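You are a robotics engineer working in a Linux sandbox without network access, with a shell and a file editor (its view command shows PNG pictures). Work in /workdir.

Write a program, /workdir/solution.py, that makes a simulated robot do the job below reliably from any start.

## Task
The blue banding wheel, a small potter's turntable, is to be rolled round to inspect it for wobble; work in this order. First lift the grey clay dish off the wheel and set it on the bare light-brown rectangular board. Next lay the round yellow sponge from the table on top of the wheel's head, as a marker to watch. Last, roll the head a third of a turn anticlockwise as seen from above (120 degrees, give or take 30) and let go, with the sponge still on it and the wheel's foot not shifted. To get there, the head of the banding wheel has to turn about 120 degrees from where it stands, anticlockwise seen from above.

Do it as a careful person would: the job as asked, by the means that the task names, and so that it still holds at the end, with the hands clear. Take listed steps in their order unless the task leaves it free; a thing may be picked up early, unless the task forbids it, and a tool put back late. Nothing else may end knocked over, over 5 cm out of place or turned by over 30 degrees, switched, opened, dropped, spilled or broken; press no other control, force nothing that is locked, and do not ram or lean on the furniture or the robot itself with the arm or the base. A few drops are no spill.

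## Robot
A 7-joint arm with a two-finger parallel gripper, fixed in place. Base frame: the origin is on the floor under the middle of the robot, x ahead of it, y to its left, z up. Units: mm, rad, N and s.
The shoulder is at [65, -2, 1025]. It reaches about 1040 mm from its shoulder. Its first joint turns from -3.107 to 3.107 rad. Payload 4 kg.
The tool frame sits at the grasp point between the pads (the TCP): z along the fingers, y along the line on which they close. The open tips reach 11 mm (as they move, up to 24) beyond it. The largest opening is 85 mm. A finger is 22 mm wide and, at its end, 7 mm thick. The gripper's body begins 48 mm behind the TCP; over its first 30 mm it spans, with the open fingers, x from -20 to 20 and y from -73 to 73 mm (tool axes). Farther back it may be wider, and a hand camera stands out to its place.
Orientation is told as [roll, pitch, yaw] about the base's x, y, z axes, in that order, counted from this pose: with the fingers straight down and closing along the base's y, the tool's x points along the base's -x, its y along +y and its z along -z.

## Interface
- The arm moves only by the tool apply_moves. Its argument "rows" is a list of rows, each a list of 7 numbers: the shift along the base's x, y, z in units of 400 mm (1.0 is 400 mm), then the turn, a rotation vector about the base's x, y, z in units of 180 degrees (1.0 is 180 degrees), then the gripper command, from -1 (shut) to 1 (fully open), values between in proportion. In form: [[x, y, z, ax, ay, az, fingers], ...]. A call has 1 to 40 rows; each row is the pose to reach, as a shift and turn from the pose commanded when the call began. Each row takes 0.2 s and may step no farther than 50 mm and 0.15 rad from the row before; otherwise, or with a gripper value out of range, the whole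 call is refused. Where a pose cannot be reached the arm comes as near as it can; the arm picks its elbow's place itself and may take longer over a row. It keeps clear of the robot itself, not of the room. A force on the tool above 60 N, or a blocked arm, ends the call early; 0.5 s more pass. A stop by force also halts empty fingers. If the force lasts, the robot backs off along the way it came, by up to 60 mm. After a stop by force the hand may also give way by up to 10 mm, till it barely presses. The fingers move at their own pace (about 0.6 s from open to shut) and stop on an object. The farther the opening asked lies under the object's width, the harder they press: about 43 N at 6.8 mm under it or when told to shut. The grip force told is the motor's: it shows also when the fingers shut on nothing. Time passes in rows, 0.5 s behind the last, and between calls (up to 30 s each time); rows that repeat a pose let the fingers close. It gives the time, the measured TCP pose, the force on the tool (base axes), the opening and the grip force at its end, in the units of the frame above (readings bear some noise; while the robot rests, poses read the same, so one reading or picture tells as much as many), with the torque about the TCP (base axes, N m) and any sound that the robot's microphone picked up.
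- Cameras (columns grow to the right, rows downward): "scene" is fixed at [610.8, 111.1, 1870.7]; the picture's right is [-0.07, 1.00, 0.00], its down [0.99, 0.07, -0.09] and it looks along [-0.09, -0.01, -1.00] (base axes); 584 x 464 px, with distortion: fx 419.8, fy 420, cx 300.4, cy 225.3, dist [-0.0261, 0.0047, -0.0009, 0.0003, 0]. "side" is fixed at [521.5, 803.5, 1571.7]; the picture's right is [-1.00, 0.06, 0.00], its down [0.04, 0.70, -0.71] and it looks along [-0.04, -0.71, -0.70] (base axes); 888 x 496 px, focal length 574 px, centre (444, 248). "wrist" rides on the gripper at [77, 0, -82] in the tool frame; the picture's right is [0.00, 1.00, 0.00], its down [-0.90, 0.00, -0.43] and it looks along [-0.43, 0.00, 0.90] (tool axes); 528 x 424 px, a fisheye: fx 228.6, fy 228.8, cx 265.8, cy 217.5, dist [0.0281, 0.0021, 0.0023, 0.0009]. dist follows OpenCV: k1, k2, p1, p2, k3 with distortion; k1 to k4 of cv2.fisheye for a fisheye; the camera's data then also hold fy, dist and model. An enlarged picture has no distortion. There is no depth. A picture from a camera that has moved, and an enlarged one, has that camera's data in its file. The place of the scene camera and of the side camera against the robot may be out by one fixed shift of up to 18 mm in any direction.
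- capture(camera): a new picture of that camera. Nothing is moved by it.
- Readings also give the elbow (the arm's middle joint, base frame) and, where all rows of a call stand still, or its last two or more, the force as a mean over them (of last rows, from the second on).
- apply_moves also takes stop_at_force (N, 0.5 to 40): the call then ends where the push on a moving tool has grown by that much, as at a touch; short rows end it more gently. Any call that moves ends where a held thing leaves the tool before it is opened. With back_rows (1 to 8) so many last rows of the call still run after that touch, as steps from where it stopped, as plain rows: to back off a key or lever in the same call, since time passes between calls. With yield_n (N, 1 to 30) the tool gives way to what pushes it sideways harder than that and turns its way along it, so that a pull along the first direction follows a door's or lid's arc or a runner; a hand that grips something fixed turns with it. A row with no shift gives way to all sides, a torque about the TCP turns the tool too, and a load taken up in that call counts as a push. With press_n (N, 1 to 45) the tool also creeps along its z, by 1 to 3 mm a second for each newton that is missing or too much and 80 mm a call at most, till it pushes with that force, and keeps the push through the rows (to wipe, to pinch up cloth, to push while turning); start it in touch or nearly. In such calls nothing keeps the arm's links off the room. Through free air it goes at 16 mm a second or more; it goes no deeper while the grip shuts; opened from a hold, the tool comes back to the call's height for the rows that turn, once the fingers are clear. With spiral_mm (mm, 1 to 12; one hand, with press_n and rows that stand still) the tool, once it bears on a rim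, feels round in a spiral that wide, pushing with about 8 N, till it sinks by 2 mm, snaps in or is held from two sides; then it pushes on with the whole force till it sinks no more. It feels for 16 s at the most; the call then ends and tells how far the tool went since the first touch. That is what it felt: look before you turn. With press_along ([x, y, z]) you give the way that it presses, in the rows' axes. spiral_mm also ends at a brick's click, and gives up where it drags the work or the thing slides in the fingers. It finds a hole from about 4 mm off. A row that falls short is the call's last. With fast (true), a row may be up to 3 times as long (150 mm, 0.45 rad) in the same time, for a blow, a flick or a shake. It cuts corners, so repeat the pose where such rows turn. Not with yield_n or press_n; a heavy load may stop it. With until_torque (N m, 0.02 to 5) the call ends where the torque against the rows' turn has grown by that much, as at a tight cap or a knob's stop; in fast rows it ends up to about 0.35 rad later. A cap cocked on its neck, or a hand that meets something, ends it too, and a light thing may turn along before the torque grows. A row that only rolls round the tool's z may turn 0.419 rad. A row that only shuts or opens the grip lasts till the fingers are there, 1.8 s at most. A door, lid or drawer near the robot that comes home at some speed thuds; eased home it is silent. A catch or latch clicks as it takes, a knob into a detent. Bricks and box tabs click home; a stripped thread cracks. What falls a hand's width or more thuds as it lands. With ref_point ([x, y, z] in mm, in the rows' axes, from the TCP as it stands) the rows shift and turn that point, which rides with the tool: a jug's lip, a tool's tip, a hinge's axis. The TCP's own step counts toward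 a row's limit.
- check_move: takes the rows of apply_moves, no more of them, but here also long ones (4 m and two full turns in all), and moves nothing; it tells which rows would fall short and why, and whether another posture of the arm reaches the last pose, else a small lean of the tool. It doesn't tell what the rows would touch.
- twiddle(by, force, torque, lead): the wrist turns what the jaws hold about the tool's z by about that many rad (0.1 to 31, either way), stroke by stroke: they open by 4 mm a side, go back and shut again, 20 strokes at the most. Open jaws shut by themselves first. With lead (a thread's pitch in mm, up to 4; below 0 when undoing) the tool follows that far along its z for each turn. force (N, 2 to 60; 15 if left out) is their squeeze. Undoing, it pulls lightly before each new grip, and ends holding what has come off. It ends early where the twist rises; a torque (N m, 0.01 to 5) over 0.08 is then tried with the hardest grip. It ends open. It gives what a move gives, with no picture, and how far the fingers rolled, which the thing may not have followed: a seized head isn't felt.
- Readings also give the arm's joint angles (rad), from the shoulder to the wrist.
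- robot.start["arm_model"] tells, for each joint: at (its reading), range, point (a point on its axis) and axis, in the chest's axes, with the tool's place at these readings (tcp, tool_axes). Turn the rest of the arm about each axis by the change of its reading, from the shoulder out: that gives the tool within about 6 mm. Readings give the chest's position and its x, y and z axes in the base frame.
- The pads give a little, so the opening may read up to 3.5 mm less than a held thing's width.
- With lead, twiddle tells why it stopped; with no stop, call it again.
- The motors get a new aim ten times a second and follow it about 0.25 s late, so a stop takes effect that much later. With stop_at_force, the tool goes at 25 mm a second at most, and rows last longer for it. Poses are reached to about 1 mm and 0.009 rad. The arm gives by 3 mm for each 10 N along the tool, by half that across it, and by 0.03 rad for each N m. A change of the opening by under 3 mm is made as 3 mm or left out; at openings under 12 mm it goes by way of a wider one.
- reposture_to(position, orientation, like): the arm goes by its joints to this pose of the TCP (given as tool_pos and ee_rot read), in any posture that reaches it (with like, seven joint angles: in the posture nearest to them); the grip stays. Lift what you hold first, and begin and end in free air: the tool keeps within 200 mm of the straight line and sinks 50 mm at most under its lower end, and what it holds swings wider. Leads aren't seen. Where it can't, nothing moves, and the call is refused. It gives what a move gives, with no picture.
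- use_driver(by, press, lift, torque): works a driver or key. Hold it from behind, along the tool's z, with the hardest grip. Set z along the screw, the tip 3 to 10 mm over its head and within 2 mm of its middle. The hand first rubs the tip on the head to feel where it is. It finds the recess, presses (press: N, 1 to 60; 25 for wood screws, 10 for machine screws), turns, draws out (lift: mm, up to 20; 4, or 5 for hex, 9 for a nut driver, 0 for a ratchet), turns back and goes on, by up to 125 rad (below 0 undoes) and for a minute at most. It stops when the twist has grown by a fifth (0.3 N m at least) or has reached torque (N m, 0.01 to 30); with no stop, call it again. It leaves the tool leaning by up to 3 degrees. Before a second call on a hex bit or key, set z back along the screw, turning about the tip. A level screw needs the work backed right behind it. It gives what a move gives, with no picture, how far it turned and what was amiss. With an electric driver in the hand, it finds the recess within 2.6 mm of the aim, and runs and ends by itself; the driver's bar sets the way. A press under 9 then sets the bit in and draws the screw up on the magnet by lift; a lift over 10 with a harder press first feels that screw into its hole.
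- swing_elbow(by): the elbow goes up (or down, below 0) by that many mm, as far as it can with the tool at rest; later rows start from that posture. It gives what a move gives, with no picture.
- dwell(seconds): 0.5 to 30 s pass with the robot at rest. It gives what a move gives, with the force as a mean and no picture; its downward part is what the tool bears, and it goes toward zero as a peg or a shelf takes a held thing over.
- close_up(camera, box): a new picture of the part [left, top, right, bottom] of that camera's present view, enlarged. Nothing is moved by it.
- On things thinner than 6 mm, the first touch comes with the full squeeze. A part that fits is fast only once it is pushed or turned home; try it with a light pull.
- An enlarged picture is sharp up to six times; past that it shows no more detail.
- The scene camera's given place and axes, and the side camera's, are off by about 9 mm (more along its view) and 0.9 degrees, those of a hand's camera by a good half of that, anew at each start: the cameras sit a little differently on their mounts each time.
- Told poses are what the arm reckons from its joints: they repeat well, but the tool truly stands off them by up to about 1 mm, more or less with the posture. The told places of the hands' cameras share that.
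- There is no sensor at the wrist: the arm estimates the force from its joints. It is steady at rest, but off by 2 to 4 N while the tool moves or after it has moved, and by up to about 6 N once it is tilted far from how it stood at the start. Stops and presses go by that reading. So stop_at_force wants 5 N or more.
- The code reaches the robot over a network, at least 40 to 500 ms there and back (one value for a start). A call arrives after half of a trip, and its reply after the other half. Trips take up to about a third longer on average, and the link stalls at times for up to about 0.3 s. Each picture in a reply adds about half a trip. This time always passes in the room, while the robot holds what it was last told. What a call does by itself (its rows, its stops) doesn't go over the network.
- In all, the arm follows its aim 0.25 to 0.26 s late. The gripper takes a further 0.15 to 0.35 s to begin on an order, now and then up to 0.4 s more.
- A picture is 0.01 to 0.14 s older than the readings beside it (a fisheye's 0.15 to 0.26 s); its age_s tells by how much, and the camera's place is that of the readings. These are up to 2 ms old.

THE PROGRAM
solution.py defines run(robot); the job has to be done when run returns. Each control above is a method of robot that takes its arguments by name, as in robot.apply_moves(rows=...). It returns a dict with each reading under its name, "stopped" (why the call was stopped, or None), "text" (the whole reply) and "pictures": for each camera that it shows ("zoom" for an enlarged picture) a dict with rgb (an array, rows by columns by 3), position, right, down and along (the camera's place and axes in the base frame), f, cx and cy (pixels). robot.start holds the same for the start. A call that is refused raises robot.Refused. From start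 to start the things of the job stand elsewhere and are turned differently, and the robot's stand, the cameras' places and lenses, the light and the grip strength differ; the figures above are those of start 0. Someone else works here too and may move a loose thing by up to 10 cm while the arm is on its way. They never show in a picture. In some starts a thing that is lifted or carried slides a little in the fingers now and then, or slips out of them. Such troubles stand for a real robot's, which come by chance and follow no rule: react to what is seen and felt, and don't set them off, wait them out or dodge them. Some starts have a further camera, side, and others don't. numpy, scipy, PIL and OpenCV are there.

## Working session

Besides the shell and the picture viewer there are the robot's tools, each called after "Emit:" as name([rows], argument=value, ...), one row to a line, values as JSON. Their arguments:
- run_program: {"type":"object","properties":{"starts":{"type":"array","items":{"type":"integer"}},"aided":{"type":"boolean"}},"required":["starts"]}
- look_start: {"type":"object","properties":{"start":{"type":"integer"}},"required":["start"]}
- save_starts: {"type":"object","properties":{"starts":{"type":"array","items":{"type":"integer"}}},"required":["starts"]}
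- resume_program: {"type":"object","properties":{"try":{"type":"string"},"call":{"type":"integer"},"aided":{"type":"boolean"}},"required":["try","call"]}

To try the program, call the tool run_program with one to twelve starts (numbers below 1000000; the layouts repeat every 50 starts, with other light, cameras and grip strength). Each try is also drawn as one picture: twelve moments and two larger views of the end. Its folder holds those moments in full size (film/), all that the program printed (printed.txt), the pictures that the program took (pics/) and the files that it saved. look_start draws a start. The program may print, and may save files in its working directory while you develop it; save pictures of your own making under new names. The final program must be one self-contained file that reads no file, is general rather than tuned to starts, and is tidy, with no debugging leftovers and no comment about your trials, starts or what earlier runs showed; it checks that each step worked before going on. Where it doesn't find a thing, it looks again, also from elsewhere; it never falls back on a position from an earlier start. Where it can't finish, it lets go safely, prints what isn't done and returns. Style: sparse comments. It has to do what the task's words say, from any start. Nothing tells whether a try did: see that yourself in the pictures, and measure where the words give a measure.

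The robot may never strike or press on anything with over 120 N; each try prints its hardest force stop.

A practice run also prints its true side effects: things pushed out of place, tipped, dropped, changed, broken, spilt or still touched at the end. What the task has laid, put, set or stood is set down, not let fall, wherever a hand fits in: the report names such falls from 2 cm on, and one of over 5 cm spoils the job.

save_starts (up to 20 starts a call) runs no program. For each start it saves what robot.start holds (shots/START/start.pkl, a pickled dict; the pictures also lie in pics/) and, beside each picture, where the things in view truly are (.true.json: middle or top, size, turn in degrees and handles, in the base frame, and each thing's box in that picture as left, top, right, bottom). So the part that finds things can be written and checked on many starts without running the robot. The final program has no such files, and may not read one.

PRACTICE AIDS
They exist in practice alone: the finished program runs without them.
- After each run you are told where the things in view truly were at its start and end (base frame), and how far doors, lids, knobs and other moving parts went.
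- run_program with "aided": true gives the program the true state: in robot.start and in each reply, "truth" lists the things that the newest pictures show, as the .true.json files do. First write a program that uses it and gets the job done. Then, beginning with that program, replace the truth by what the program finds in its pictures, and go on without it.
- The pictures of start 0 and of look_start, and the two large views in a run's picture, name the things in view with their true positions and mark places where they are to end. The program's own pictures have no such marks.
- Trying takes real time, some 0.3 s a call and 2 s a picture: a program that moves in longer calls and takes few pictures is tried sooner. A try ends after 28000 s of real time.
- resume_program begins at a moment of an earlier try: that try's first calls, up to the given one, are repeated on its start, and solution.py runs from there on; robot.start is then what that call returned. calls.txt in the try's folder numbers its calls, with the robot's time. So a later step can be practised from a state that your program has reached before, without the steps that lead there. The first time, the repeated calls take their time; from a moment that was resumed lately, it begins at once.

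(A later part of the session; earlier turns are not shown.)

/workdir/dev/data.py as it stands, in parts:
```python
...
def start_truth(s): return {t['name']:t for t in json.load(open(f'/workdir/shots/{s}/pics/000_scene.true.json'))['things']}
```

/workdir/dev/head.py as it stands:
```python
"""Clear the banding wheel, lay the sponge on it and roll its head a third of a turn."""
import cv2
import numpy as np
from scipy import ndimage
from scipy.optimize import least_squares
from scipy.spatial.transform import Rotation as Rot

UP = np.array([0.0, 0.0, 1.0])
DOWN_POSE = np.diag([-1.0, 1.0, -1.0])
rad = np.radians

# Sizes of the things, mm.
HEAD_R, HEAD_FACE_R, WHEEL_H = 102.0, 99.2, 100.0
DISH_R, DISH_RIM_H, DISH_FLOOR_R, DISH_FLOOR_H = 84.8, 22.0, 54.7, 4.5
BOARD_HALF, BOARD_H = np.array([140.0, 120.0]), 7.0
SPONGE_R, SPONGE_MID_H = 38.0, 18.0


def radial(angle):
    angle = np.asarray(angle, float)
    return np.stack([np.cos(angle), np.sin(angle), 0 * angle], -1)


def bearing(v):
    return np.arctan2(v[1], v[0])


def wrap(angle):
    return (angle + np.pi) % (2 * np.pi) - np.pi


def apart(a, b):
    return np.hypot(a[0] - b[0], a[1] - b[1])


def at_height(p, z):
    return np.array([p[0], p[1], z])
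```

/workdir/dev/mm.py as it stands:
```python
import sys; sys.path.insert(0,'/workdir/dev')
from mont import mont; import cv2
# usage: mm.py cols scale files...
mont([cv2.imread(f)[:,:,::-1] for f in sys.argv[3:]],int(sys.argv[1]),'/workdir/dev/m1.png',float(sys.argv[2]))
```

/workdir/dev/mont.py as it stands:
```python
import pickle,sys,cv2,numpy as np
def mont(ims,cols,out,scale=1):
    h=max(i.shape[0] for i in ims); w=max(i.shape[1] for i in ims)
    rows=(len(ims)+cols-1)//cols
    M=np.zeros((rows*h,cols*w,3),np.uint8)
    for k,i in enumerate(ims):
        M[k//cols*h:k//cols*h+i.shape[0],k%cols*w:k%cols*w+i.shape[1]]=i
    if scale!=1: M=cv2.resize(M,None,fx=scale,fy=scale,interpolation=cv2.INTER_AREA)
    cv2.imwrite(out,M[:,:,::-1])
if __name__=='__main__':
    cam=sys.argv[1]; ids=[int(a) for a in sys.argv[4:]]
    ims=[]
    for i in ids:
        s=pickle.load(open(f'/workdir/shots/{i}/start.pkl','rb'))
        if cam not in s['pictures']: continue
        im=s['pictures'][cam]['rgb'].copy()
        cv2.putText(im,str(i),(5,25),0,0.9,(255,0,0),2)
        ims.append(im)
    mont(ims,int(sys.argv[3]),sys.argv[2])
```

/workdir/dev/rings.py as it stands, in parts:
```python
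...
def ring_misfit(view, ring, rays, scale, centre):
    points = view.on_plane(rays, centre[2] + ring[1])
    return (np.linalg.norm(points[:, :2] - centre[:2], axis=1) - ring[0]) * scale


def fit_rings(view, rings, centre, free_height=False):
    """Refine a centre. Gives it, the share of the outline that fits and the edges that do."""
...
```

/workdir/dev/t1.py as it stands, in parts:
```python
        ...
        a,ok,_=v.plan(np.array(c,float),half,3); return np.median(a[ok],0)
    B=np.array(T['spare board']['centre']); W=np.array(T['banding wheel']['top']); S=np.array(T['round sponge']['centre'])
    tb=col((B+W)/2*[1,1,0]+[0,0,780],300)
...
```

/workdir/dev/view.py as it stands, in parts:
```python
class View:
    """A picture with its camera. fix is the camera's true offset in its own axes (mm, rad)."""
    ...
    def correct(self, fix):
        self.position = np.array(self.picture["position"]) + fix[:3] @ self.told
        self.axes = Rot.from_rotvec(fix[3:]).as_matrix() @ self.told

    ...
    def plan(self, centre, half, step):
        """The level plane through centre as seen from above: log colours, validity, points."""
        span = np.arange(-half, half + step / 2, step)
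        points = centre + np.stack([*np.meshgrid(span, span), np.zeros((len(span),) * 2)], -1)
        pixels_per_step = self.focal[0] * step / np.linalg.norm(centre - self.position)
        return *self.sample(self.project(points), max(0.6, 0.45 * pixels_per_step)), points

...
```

View /workdir/dev/m1.png

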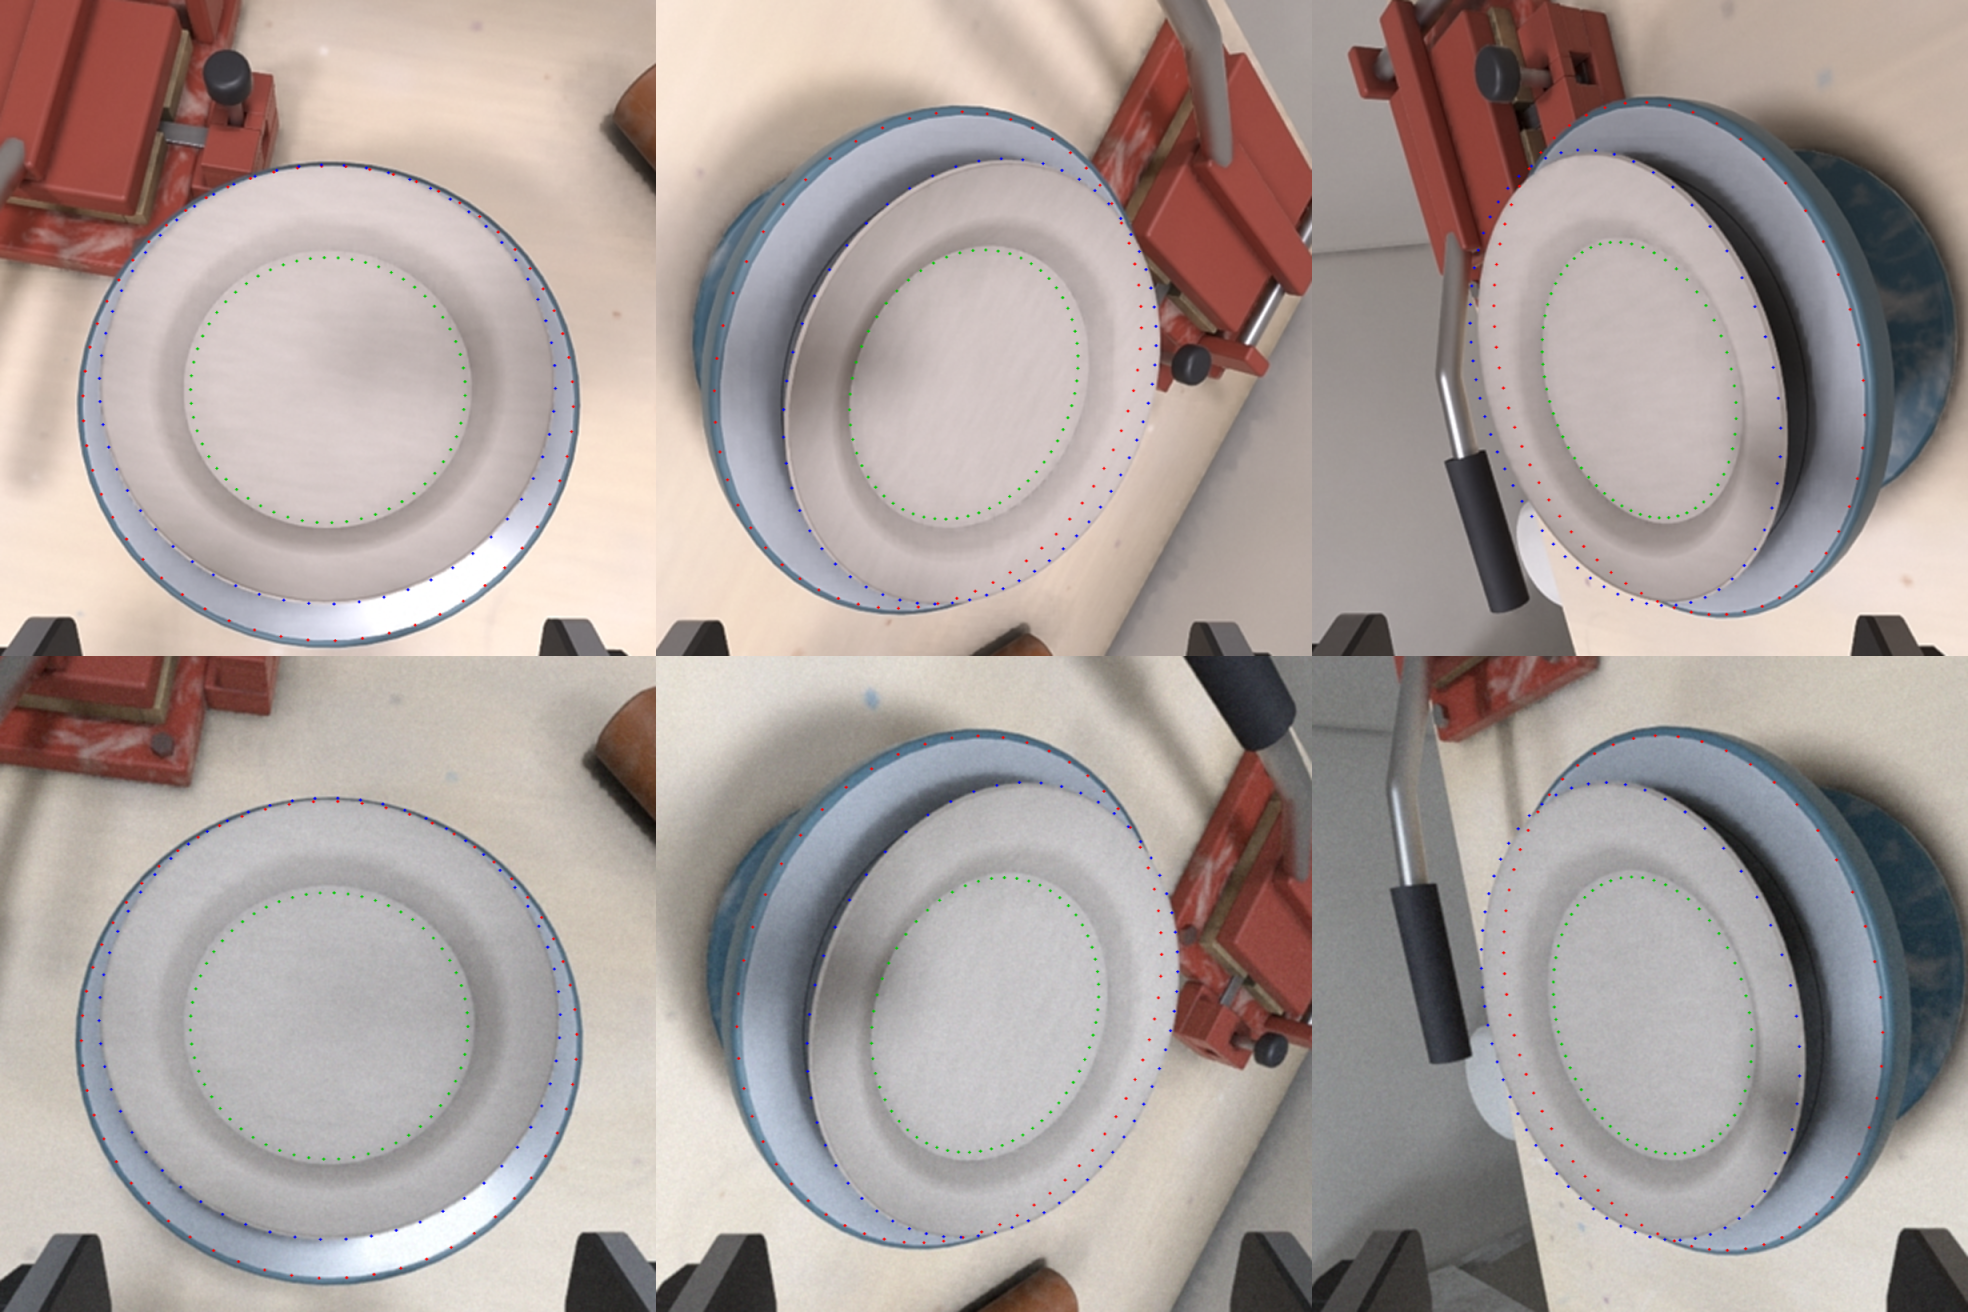

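```bash
cd /workdir/dev; cat > t4.py <<'EOF'
for f in ('head','view','rings','data'): exec(open(f'/workdir/dev/{f}.py').read())
np.set_printoptions(precision=2,suppress=True,linewidth=200)
O=pickle.load(open('obs.pkl','rb'))
g=np.array([57.2,5,84.2,22.]); C={k:v[0] for k,v in O.items()}
V={k:View(pic(k[0],k[1]+'z')) for k in O}
for it in range(4):
  G=[]
  for (s,t) in O:
    if t=='v3': continue
    W=np.array(start_truth(s)['banding wheel']['top'])
    v=V[s,t]; v.correct(np.zeros(6))
    R=[HEAD_FACE,(g[0],g[1],GREY,.015),(g[2],g[3],RED-BLUE,.02)]
    c,s1,e=fit_rings(v,R,C[s,t],True); C[s,t]=c
    def mis(x):
        g=x[6:]
        rings=[(HEAD_FACE_R,0),(g[0],g[1]),(g[2],g[3])]
        v.correct(np.r_[0,0,0,x[3:6]])
        return np.concatenate([ring_misfit(v,rings[k],ee[1],ee[2],x[:3]) for k,ee in enumerate(e)]+[x[3:6]/.01*.5])
    f=least_squares(mis,np.r_[c,0,0,0,g],loss='cauchy',f_scale=.5,x_scale='jac')
    if it==3: print(s,t,[len(ee[1]) for ee in e],c-W,f.x[:3]-W,np.degrees(f.x[3:6]),f.x[6:],f'{np.std(f.fun):.2f}')
    G.append(f.x[6:])
  g=np.median(G,0); print(g,np.std(G,0))
EOF
python3 t4.py
```

```text
[57.04  5.37 84.79 20.88] [0.04 0.1  0.24 0.78]
[57.03  5.36 85.1  20.21] [0.04 0.11 0.12 0.43]
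[57.02  5.37 85.25 19.92] [0.04 0.1  0.16 0.51]
0 v0 [112, 120, 99] [ 7.27  4.32 -2.99] [ 4.66  3.7  -4.14] [ 0.59  0.03 -0.01] [56.98  5.5  85.14 19.96] 0.25
0 v1 [78, 120, 67] [-3.59  5.81 -8.61] [-1.67  4.95 -7.22] [ 0.42 -0.34  0.09] [57.07  5.36 85.48 19.1 ] 0.20
0 v2 [69, 120, 29] [ 5.64  5.79 -4.01] [ 4.31  5.55 -4.15] [ 0.28 -0.01 -0.36] [57.01  5.48 85.3  19.5 ] 0.22
1 v0 [120, 120, 102] [-4.67  0.85 -9.65] [-3.52  3.73 -8.81] [-0.37  0.54 -0.05] [56.99  5.43 85.   20.42] 0.20
1 v1 [77, 120, 42] [ 5.18 -8.96 -5.56] [ 3.   -9.18 -7.82] [-0.28  0.65 -0.04] [57.07  5.31 85.4  19.29] 0.17
1 v2 [72, 106, 40] [-5.64  6.3  -1.05] [-4.98  7.44  0.58] [-0.03  0.42  0.18] [57.02  5.43 85.39 18.92] 0.27
2 v0 [120, 120, 110] [  2.46   2.78 -11.17] [  4.93   2.32 -10.01] [-0.5  -0.22  0.03] [57.03  5.3  85.11 20.06] 0.20
2 v1 [78, 120, 61] [  4.37   3.9  -10.04] [ 5.17  4.62 -9.17] [-0.01 -0.26 -0.11] [57.06  5.28 85.48 19.03] 0.19
2 v2 [53, 120, 34] [-2.45  8.63 -9.18] [ 0.91  9.   -9.9 ] [-0.73 -0.07  0.46] [57.04  5.29 85.42 18.87] 0.21
3 v0 [120, 120, 96] [ 3.5  -0.87 -5.5 ] [ 4.52 -0.59 -4.83] [-0.25  0.03 -0.  ] [56.91  5.71 85.11 19.9 ] 0.25
3 v1 [77, 120, 56] [ 5.41  3.25 -3.28] [ 5.27  4.7  -3.32] [-0.29 -0.06 -0.24] [57.04  5.37 85.35 19.3 ] 0.23
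3 v2 [73, 120, 39] [ 0.27  3.67 -6.31] [ 0.44  3.51 -6.76] [-0.05 -0.09  0.02] [57.01  5.46 85.32 19.65] 0.24
4 v0 [120, 120, 99] [  8.89   1.18 -10.93] [  7.35   3.16 -11.06] [ 0.09  0.49 -0.05] [56.93  5.62 85.26 19.64] 0.25
4 v1 [78, 120, 47] [  6.57   4.85 -10.38] [  6.05   5.26 -10.91] [-0.15  0.09 -0.07] [57.06  5.41 85.45 19.36] 0.18
4 v2 [73, 120, 43] [  1.92   7.45 -10.88] [ 1.22  8.14 -9.82] [ 0.18  0.27 -0.08] [57.    5.45 85.4  19.8 ] 0.29
5 v0 [120, 120, 110] [-2.29 -0.12  1.62] [-3.41  0.65  1.37] [ 0.21  0.2  -0.03] [57.02  5.26 85.14 19.83] 0.22
5 v1 [77, 120, 67] [-3.32  0.43  1.11] [-2.63  0.34  1.72] [ 0.1  -0.16  0.01] [57.06  5.26 85.42 19.17] 0.21
5 v2 [72, 120, 39] [-1.68 -1.73  0.47] [-2.26 -1.64  0.76] [ 0.13  0.06 -0.11] [57.02  5.35 85.25 20.4 ] 0.26
6 v0 [120, 120, 108] [ 1.79  3.45 -0.93] [ 1.07  1.48 -1.29] [ 0.27 -0.35  0.04] [57.02  5.27 85.1  19.85] 0.25
6 v1 [79, 120, 65] [-0.93  1.78 -3.26] [ 1.25  2.08 -1.08] [ 0.29 -0.61  0.05] [57.04  5.27 85.45 18.94] 0.27
6 v2 [70, 120, 26] [2.26 3.27 0.34] [ 1.55  2.04 -1.19] [ 0.13 -0.38 -0.38] [57.04  5.38 85.31 19.41] 0.19
7 v0 [120, 119, 98] [-2.89  3.31  6.53] [-4.2   2.71  6.01] [ 0.32 -0.05  0.01] [56.98  5.45 85.08 20.22] 0.25
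7 v1 [78, 120, 68] [-9.11 -1.84  1.33] [-8.   -1.78  2.29] [ 0.15 -0.28  0.  ] [57.05  5.26 85.46 19.41] 0.23
7 v2 [72, 119, 42] [ 1.55 -2.63  5.51] [ 1.53 -2.78  5.25] [-0.01 -0.07 -0.02] [56.98  5.36 85.33 20.  ] 0.26
8 v0 [120, 120, 96] [-2.09 10.95 -1.43] [-0.87  8.37 -0.91] [-0.24 -0.56  0.05] [57.02  5.3  84.99 20.3 ] 0.24
8 v1 [79, 120, 57] [-9.02 -3.45 -8.07] [-7.03 -2.05 -6.28] [-0.05 -0.62 -0.19] [57.06  5.25 85.54 19.05] 0.24
8 v2 [70, 115, 27] [0.85 7.35 6.17] [1.25 6.15 3.95] [-0.23 -0.54  0.08] [57.05  5.54 85.07 20.74] 0.24
9 v0 [120, 120, 107] [ 1.12  1.67 -6.34] [-0.09  3.21 -6.46] [ 0.1   0.39 -0.04] [57.01  5.39 85.16 19.98] 0.20
9 v1 [79, 120, 56] [ 4.21 -2.08 -6.02] [ 3.73 -2.62 -6.77] [-0.02  0.23  0.08] [57.07  5.23 85.41 19.38] 0.19
9 v2 [72, 120, 53] [-0.48  5.22 -2.9 ] [-0.65  5.8  -2.04] [0.06 0.2  0.02] [57.01  5.26 85.42 19.47] 0.32
10 v0 [120, 120, 103] [ 1.25 -1.11  0.94] [ 0.79 -2.22  0.77] [ 0.16 -0.19  0.03] [56.97  5.43 85.11 19.98] 0.25
10 v1 [76, 120, 66] [-1.7   2.08  0.43] [-0.49  2.51  1.64] [ 0.12 -0.34 -0.03] [57.09  5.24 85.46 19.11] 0.18
10 v2 [72, 120, 31] [ 1.18 -2.48 -1.79] [ 0.98 -2.95 -2.6 ] [ 0.01 -0.19 -0.09] [57.05  5.38 85.33 19.5 ] 0.18
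11 v0 [111, 120, 98] [ 1.64 -3.36  9.17] [ 0.71 -2.9   8.99] [ 0.18  0.13 -0.02] [57.    5.29 84.92 20.4 ] 0.26
11 v1 [75, 120, 46] [-4.3   1.9   7.03] [-4.34  0.68  6.76] [0.21 0.15 0.25] [57.07  5.22 85.43 19.08] 0.20
11 v2 [72, 119, 32] [ 3.93 -9.65  3.41] [ 4.59 -8.9   4.47] [-0.07  0.29  0.22] [57.03  5.41 85.38 19.03] 0.23
12 v0 [120, 120, 115] [ 1.27 -1.71 -8.11] [-0.31 -1.82 -8.71] [ 0.32  0.08 -0.01] [57.01  5.38 85.07 20.2 ] 0.27
12 v1 [75, 120, 54] [ 7.68 -0.85 -5.14] [ 8.68 -2.51 -4.69] [0.4  0.   0.25] [57.03  5.24 85.51 19.03] 0.27
12 v2 [71, 119, 38] [-1.45  4.96 -5.14] [-2.17  5.38 -4.58] [ 0.19  0.14 -0.13] [57.    5.46 85.24 20.6 ] 0.27
[57.02  5.36 85.33 19.5 ] [0.04 0.11 0.17 0.52]
```

```bash
cd /workdir/dev; sed -i 's/^DISH_R, DISH_RIM_H.*/DISH_R, DISH_RIM_H, DISH_FLOOR_R, DISH_FLOOR_H = 85.0, 20.5, 57.0, 5.35/' head.py; cat > t3.py <<'EOF'
for f in ('head','view','rings','data'): exec(open(f'/workdir/dev/{f}.py').read())
np.set_printoptions(precision=1,suppress=True,linewidth=200)
O=pickle.load(open('obs.pkl','rb'))
E=[]
for s in range(13):
    W=np.array(start_truth(s)['banding wheel']['top']); obs=[]
    for t in ('v0','v1','v2','v3'):
        if (s,t) not in O: continue
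        c,sc=O[s,t]
        v=View(pic(s,t+'z'))
        c,s1,e=fit_rings(v,[HEAD_FACE,DISH_FLOOR],c,True)
        obs+=[(t,v,k,ee[1],ee[2]) for k,ee in enumerate(e)]
    res=[]
    for use in (('v0','v1','v2'),('v0','v2'),('v0','v1','v2','v3')):
        def mis(x):
            out=[]
            for t,v,k,r,sc in obs:
                if t not in use: continue
                v.correct(x[:6]); out.append(ring_misfit(v,[HEAD_FACE,DISH_FLOOR][k],r,sc,x[6:9] if k==0 else np.r_[x[9:11],x[8]]))
            return np.concatenate(out+[x[:3]/3*1.5,x[3:6]/.006*1.5])
        g=least_squares(mis,np.r_[np.zeros(6),c,c[:2]],loss='soft_l1',f_scale=1,x_scale='jac')
        res.append(g.x[6:9]-W)
        if len(use)==3: print(s,g.x[:3],np.degrees(g.x[3:6]),g.x[6:9]-W,g.x[9:]-g.x[6:8],f'{np.std(g.fun):.2f}',end=' | ')
    print(*res[1:]); E.append(res)
print(np.mean(E,0),np.std(E,0))
EOF
python3 t3.py
```

```text
0 [ 1.5  6.8 -6. ] [ 0.6 -0.2 -0.1] [-1.9 -1.2  0.6] [-0.  0.] 0.27 | [ 4.5  4.5 -1.1] [-1.9 -1.1  0.5]
1 [ 5.6 -4.1 -6.9] [-0.5  0.5 -0. ] [ 1.  -1.4 -0.8] [-0.1  0. ] 0.34 | [-0.4 -2.9 -0.4] [ 0.9 -1.4 -0.7]
2 [-1.3  3.4 -9.5] [-0.2 -0.3  0.5] [-1.4  1.9 -2. ] [-0. -0.] 0.36 | [ 2.1  5.9 -2.7] [-1.5  1.8 -1.9]
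3 [-2.2  2.5 -5.1] [-0.2  0.1 -0.2] [ 0.7  1.3 -0.4] [ 0.1 -0. ] 0.27 | [ 2.4  2.8 -0.5] [ 0.7  1.3 -0.3]
4 [ -0.3   4.2 -12.9] [ 0.4  0.2 -0.1] [ 1.  -1.8  0.3] [0.  0.1] 0.61 | [ 5.6  5.2 -2.3] [ 1.  -1.7  0. ]
5 [-0.7 -1.3  2. ] [ 0.3 -0.1  0. ] [-2.1  0.1 -0.6] [-0.  0.] 0.25 | [-3.8 -0.4 -0.3] [-2.2  0.1 -0.5]
6 [-0.  1. -1.] [ 0.2 -0.4 -0.2] [ 0.4  1.  -0.4] [-0.1 -0. ] 0.35 | [ 2.   1.4 -0.6] [ 0.4  1.  -0.4]
7 [ 2.7 -0.9  6.5] [ 0.4 -0.3  0.2] [-1.8 -0.6 -0.9] [-0.   0.1] 0.43 | [-2.   0.9 -0.8] [-1.9 -0.6 -0.9]
8 [ 7.4  1.2 -1.1] [-0.1 -0.7  0.1] [-2.2  0.1 -0.5] [-0.  0.] 0.28 | [ 0.3  1.8 -1. ] [-2.2  0.1 -0.5]
9 [ 3.9 -0.9 -5.7] [0.1 0.3 0.1] [ 1.6 -0.7 -0.7] [-0. -0.] 0.24 | [ 3.4  1.5 -1.5] [ 1.6 -0.7 -0.7]
10 [-2.9  1.   1.6] [ 0.2 -0.3  0.1] [-0.7 -0.2 -1.1] [ 0. -0.] 0.25 | [-1.3 -0.1 -0.9] [-0.8 -0.2 -1. ]
11 [-1.5  0.9  9.2] [0.2 0.1 0.4] [ 1.1 -1.3 -0.3] [-0.1  0. ] 0.28 | [ 0.4 -1.7 -0.1] [ 1.1 -1.3 -0.4]
12 [-0.2 -2.4 -8.3] [0.2 0.1 0. ] [ 1.3 -0.7  0.1] [-0.1 -0. ] 0.43 | [ 1.  -2.   0.3] [ 1.4 -0.6 -0.2]
[[-0.2 -0.3 -0.5]
 [ 1.1  1.3 -0.9]
 [-0.2 -0.3 -0.5]] [[1.4 1.1 0.6]
 [2.5 2.6 0.8]
 [1.4 1.  0.6]]
```

```bash
cd /workdir/dev; python3 mont.py scene m1.png 4 0 1 2 3 4 5 6 7 8 9 10 11 12 13 14 15 16 17 18 19; python3 -c "
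import cv2
im=cv2.imread('m1.png'); cv2.imwrite('m1.png',cv2.resize(im,None,fx=.85,fy=.85,interpolation=cv2.INTER_AREA))"
```

```text
(no output)
```

View /workdir/dev/m1.png

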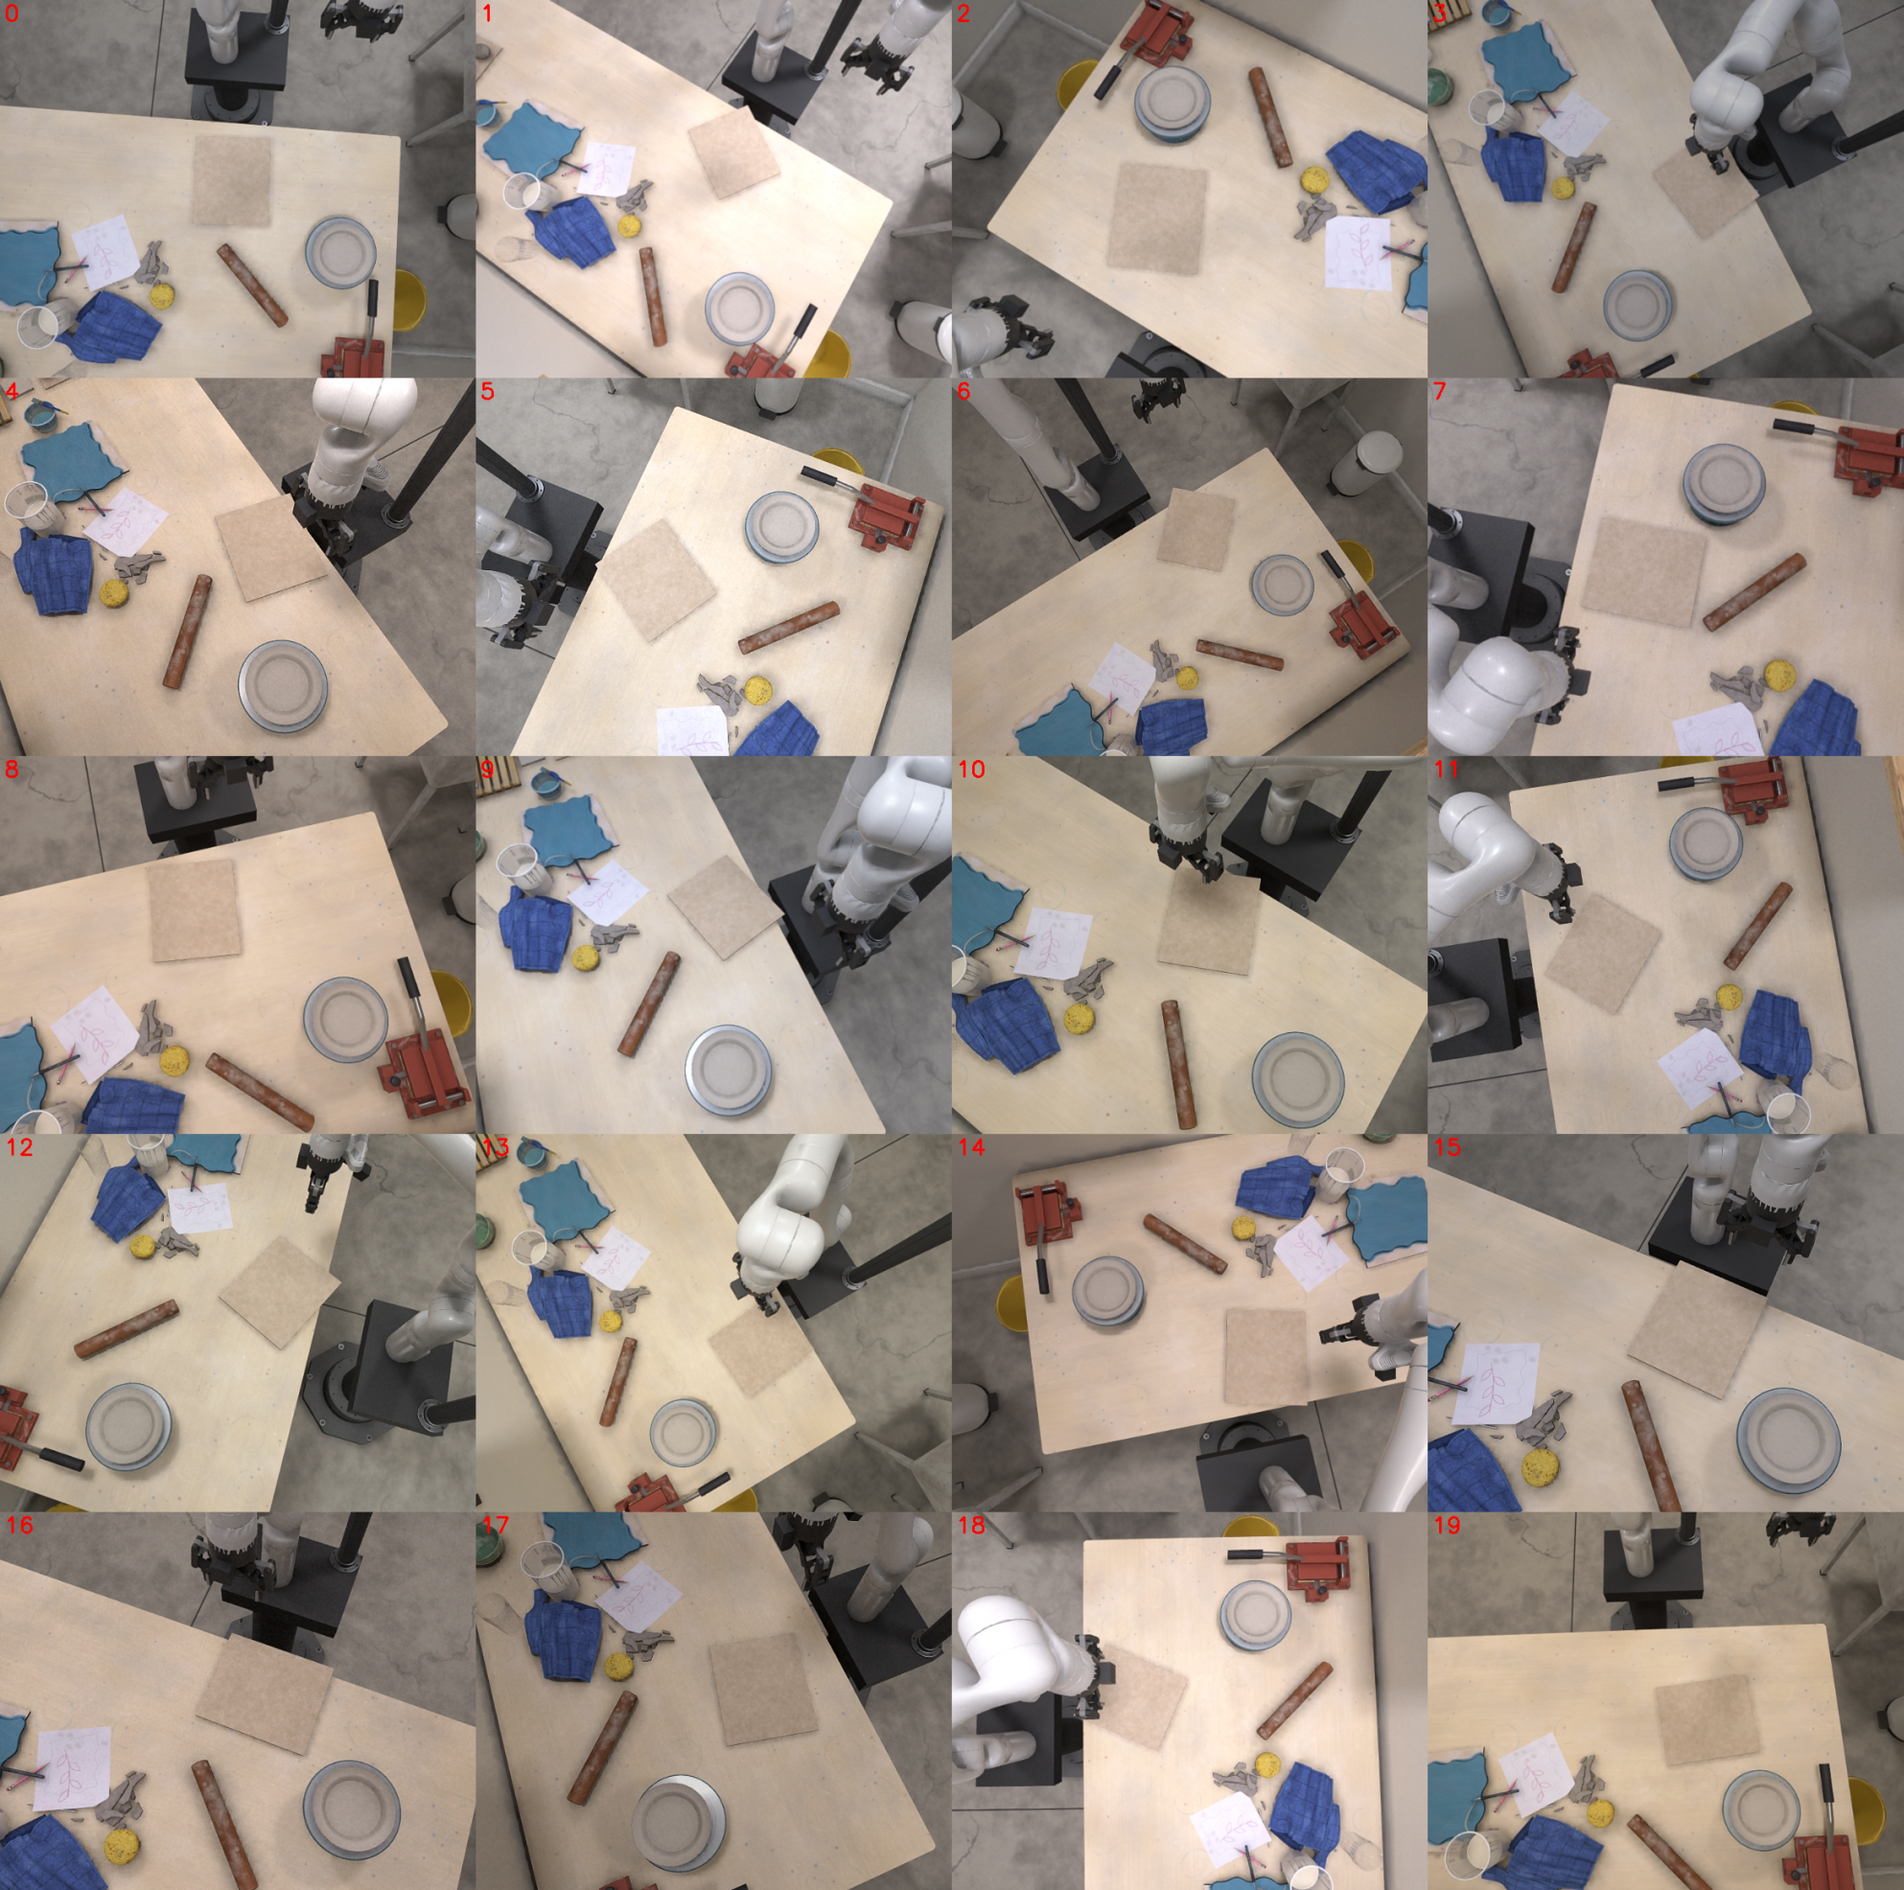

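```bash
cd /workdir/dev; cat > t6.py <<'EOF'
for f in ('head','view','rings','data'): exec(open(f'/workdir/dev/{f}.py').read())
from mont import mont
ims=[]
def show(a,lo,hi): 
    a=np.clip((a-lo)/(hi-lo),0,1); return np.repeat((a*255).astype(np.uint8)[...,None],3,2)
for s,t in ((1,'sc0'),(3,'sc0'),(8,'sc2'),(11,'sc2'),(6,'sc3'),(8,'g3'),(6,'g8')):
    B=np.array(tru(s,t)['spare board']['centre']); B[2]=787
    v=View(pic(s,t)); col,valid,pts=v.plan(B,400,3)
    g=col@GREY; ch=col@(RED-BLUE); gr=col@np.array([1.,-1,0])
    m=lambda a: np.median(a[100:170,100:170])
    hp=g-cv2.GaussianBlur(g,(0,0),2); tex=cv2.GaussianBlur(np.minimum(abs(hp),.02),(0,0),3)
    ims+=[np.clip(np.exp(col)-8,0,255).astype(np.uint8),show(g,m(g)-.2,m(g)+.2),show(ch,m(ch)-.1,m(ch)+.1),show(gr,m(gr)-.06,m(gr)+.06),show(tex,0,.012)]
mont(ims,5,'m1.png',1)
EOF
python3 t6.py
```

```text
(no output)
```

View /workdir/dev/m1.png

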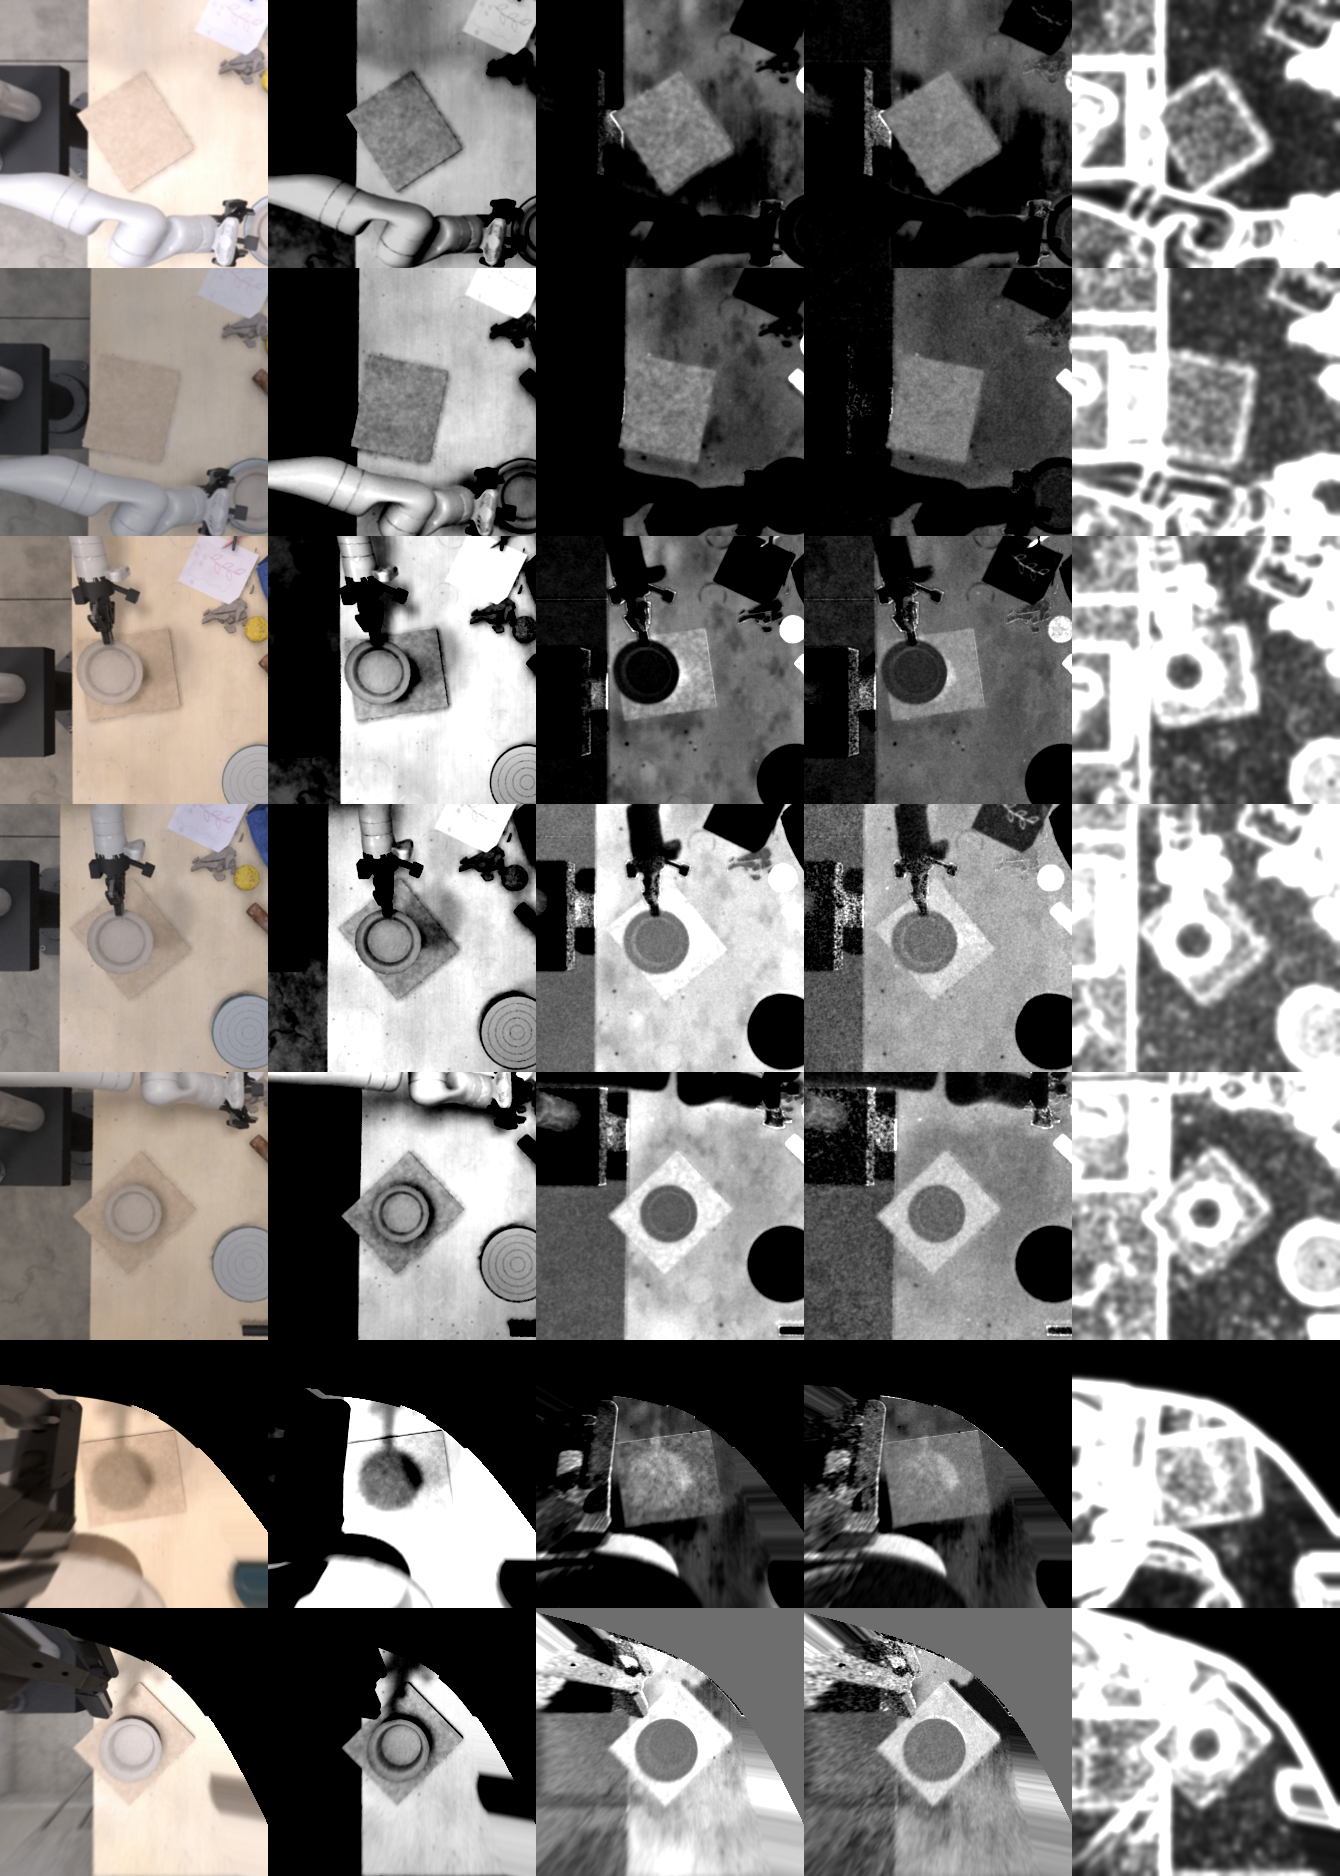

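```bash
cd /workdir/dev; python3 mm.py 2 1 ../runs/005_start7/my_g5s.png ../runs/005_start2/my_g5s.png ../runs/005_start5/my_g5s.png ../runs/005_start12/my_g5s.png; ls ../runs/005_start7/film
```

```text
00_0s.png
01_8s.png
02_16s.png
03_28s.png
04_36s.png
05_42s.png
06_53s.png
07_59s.png
08_71s.png
09_82s.png
10_94s.png
11_99s.png
```

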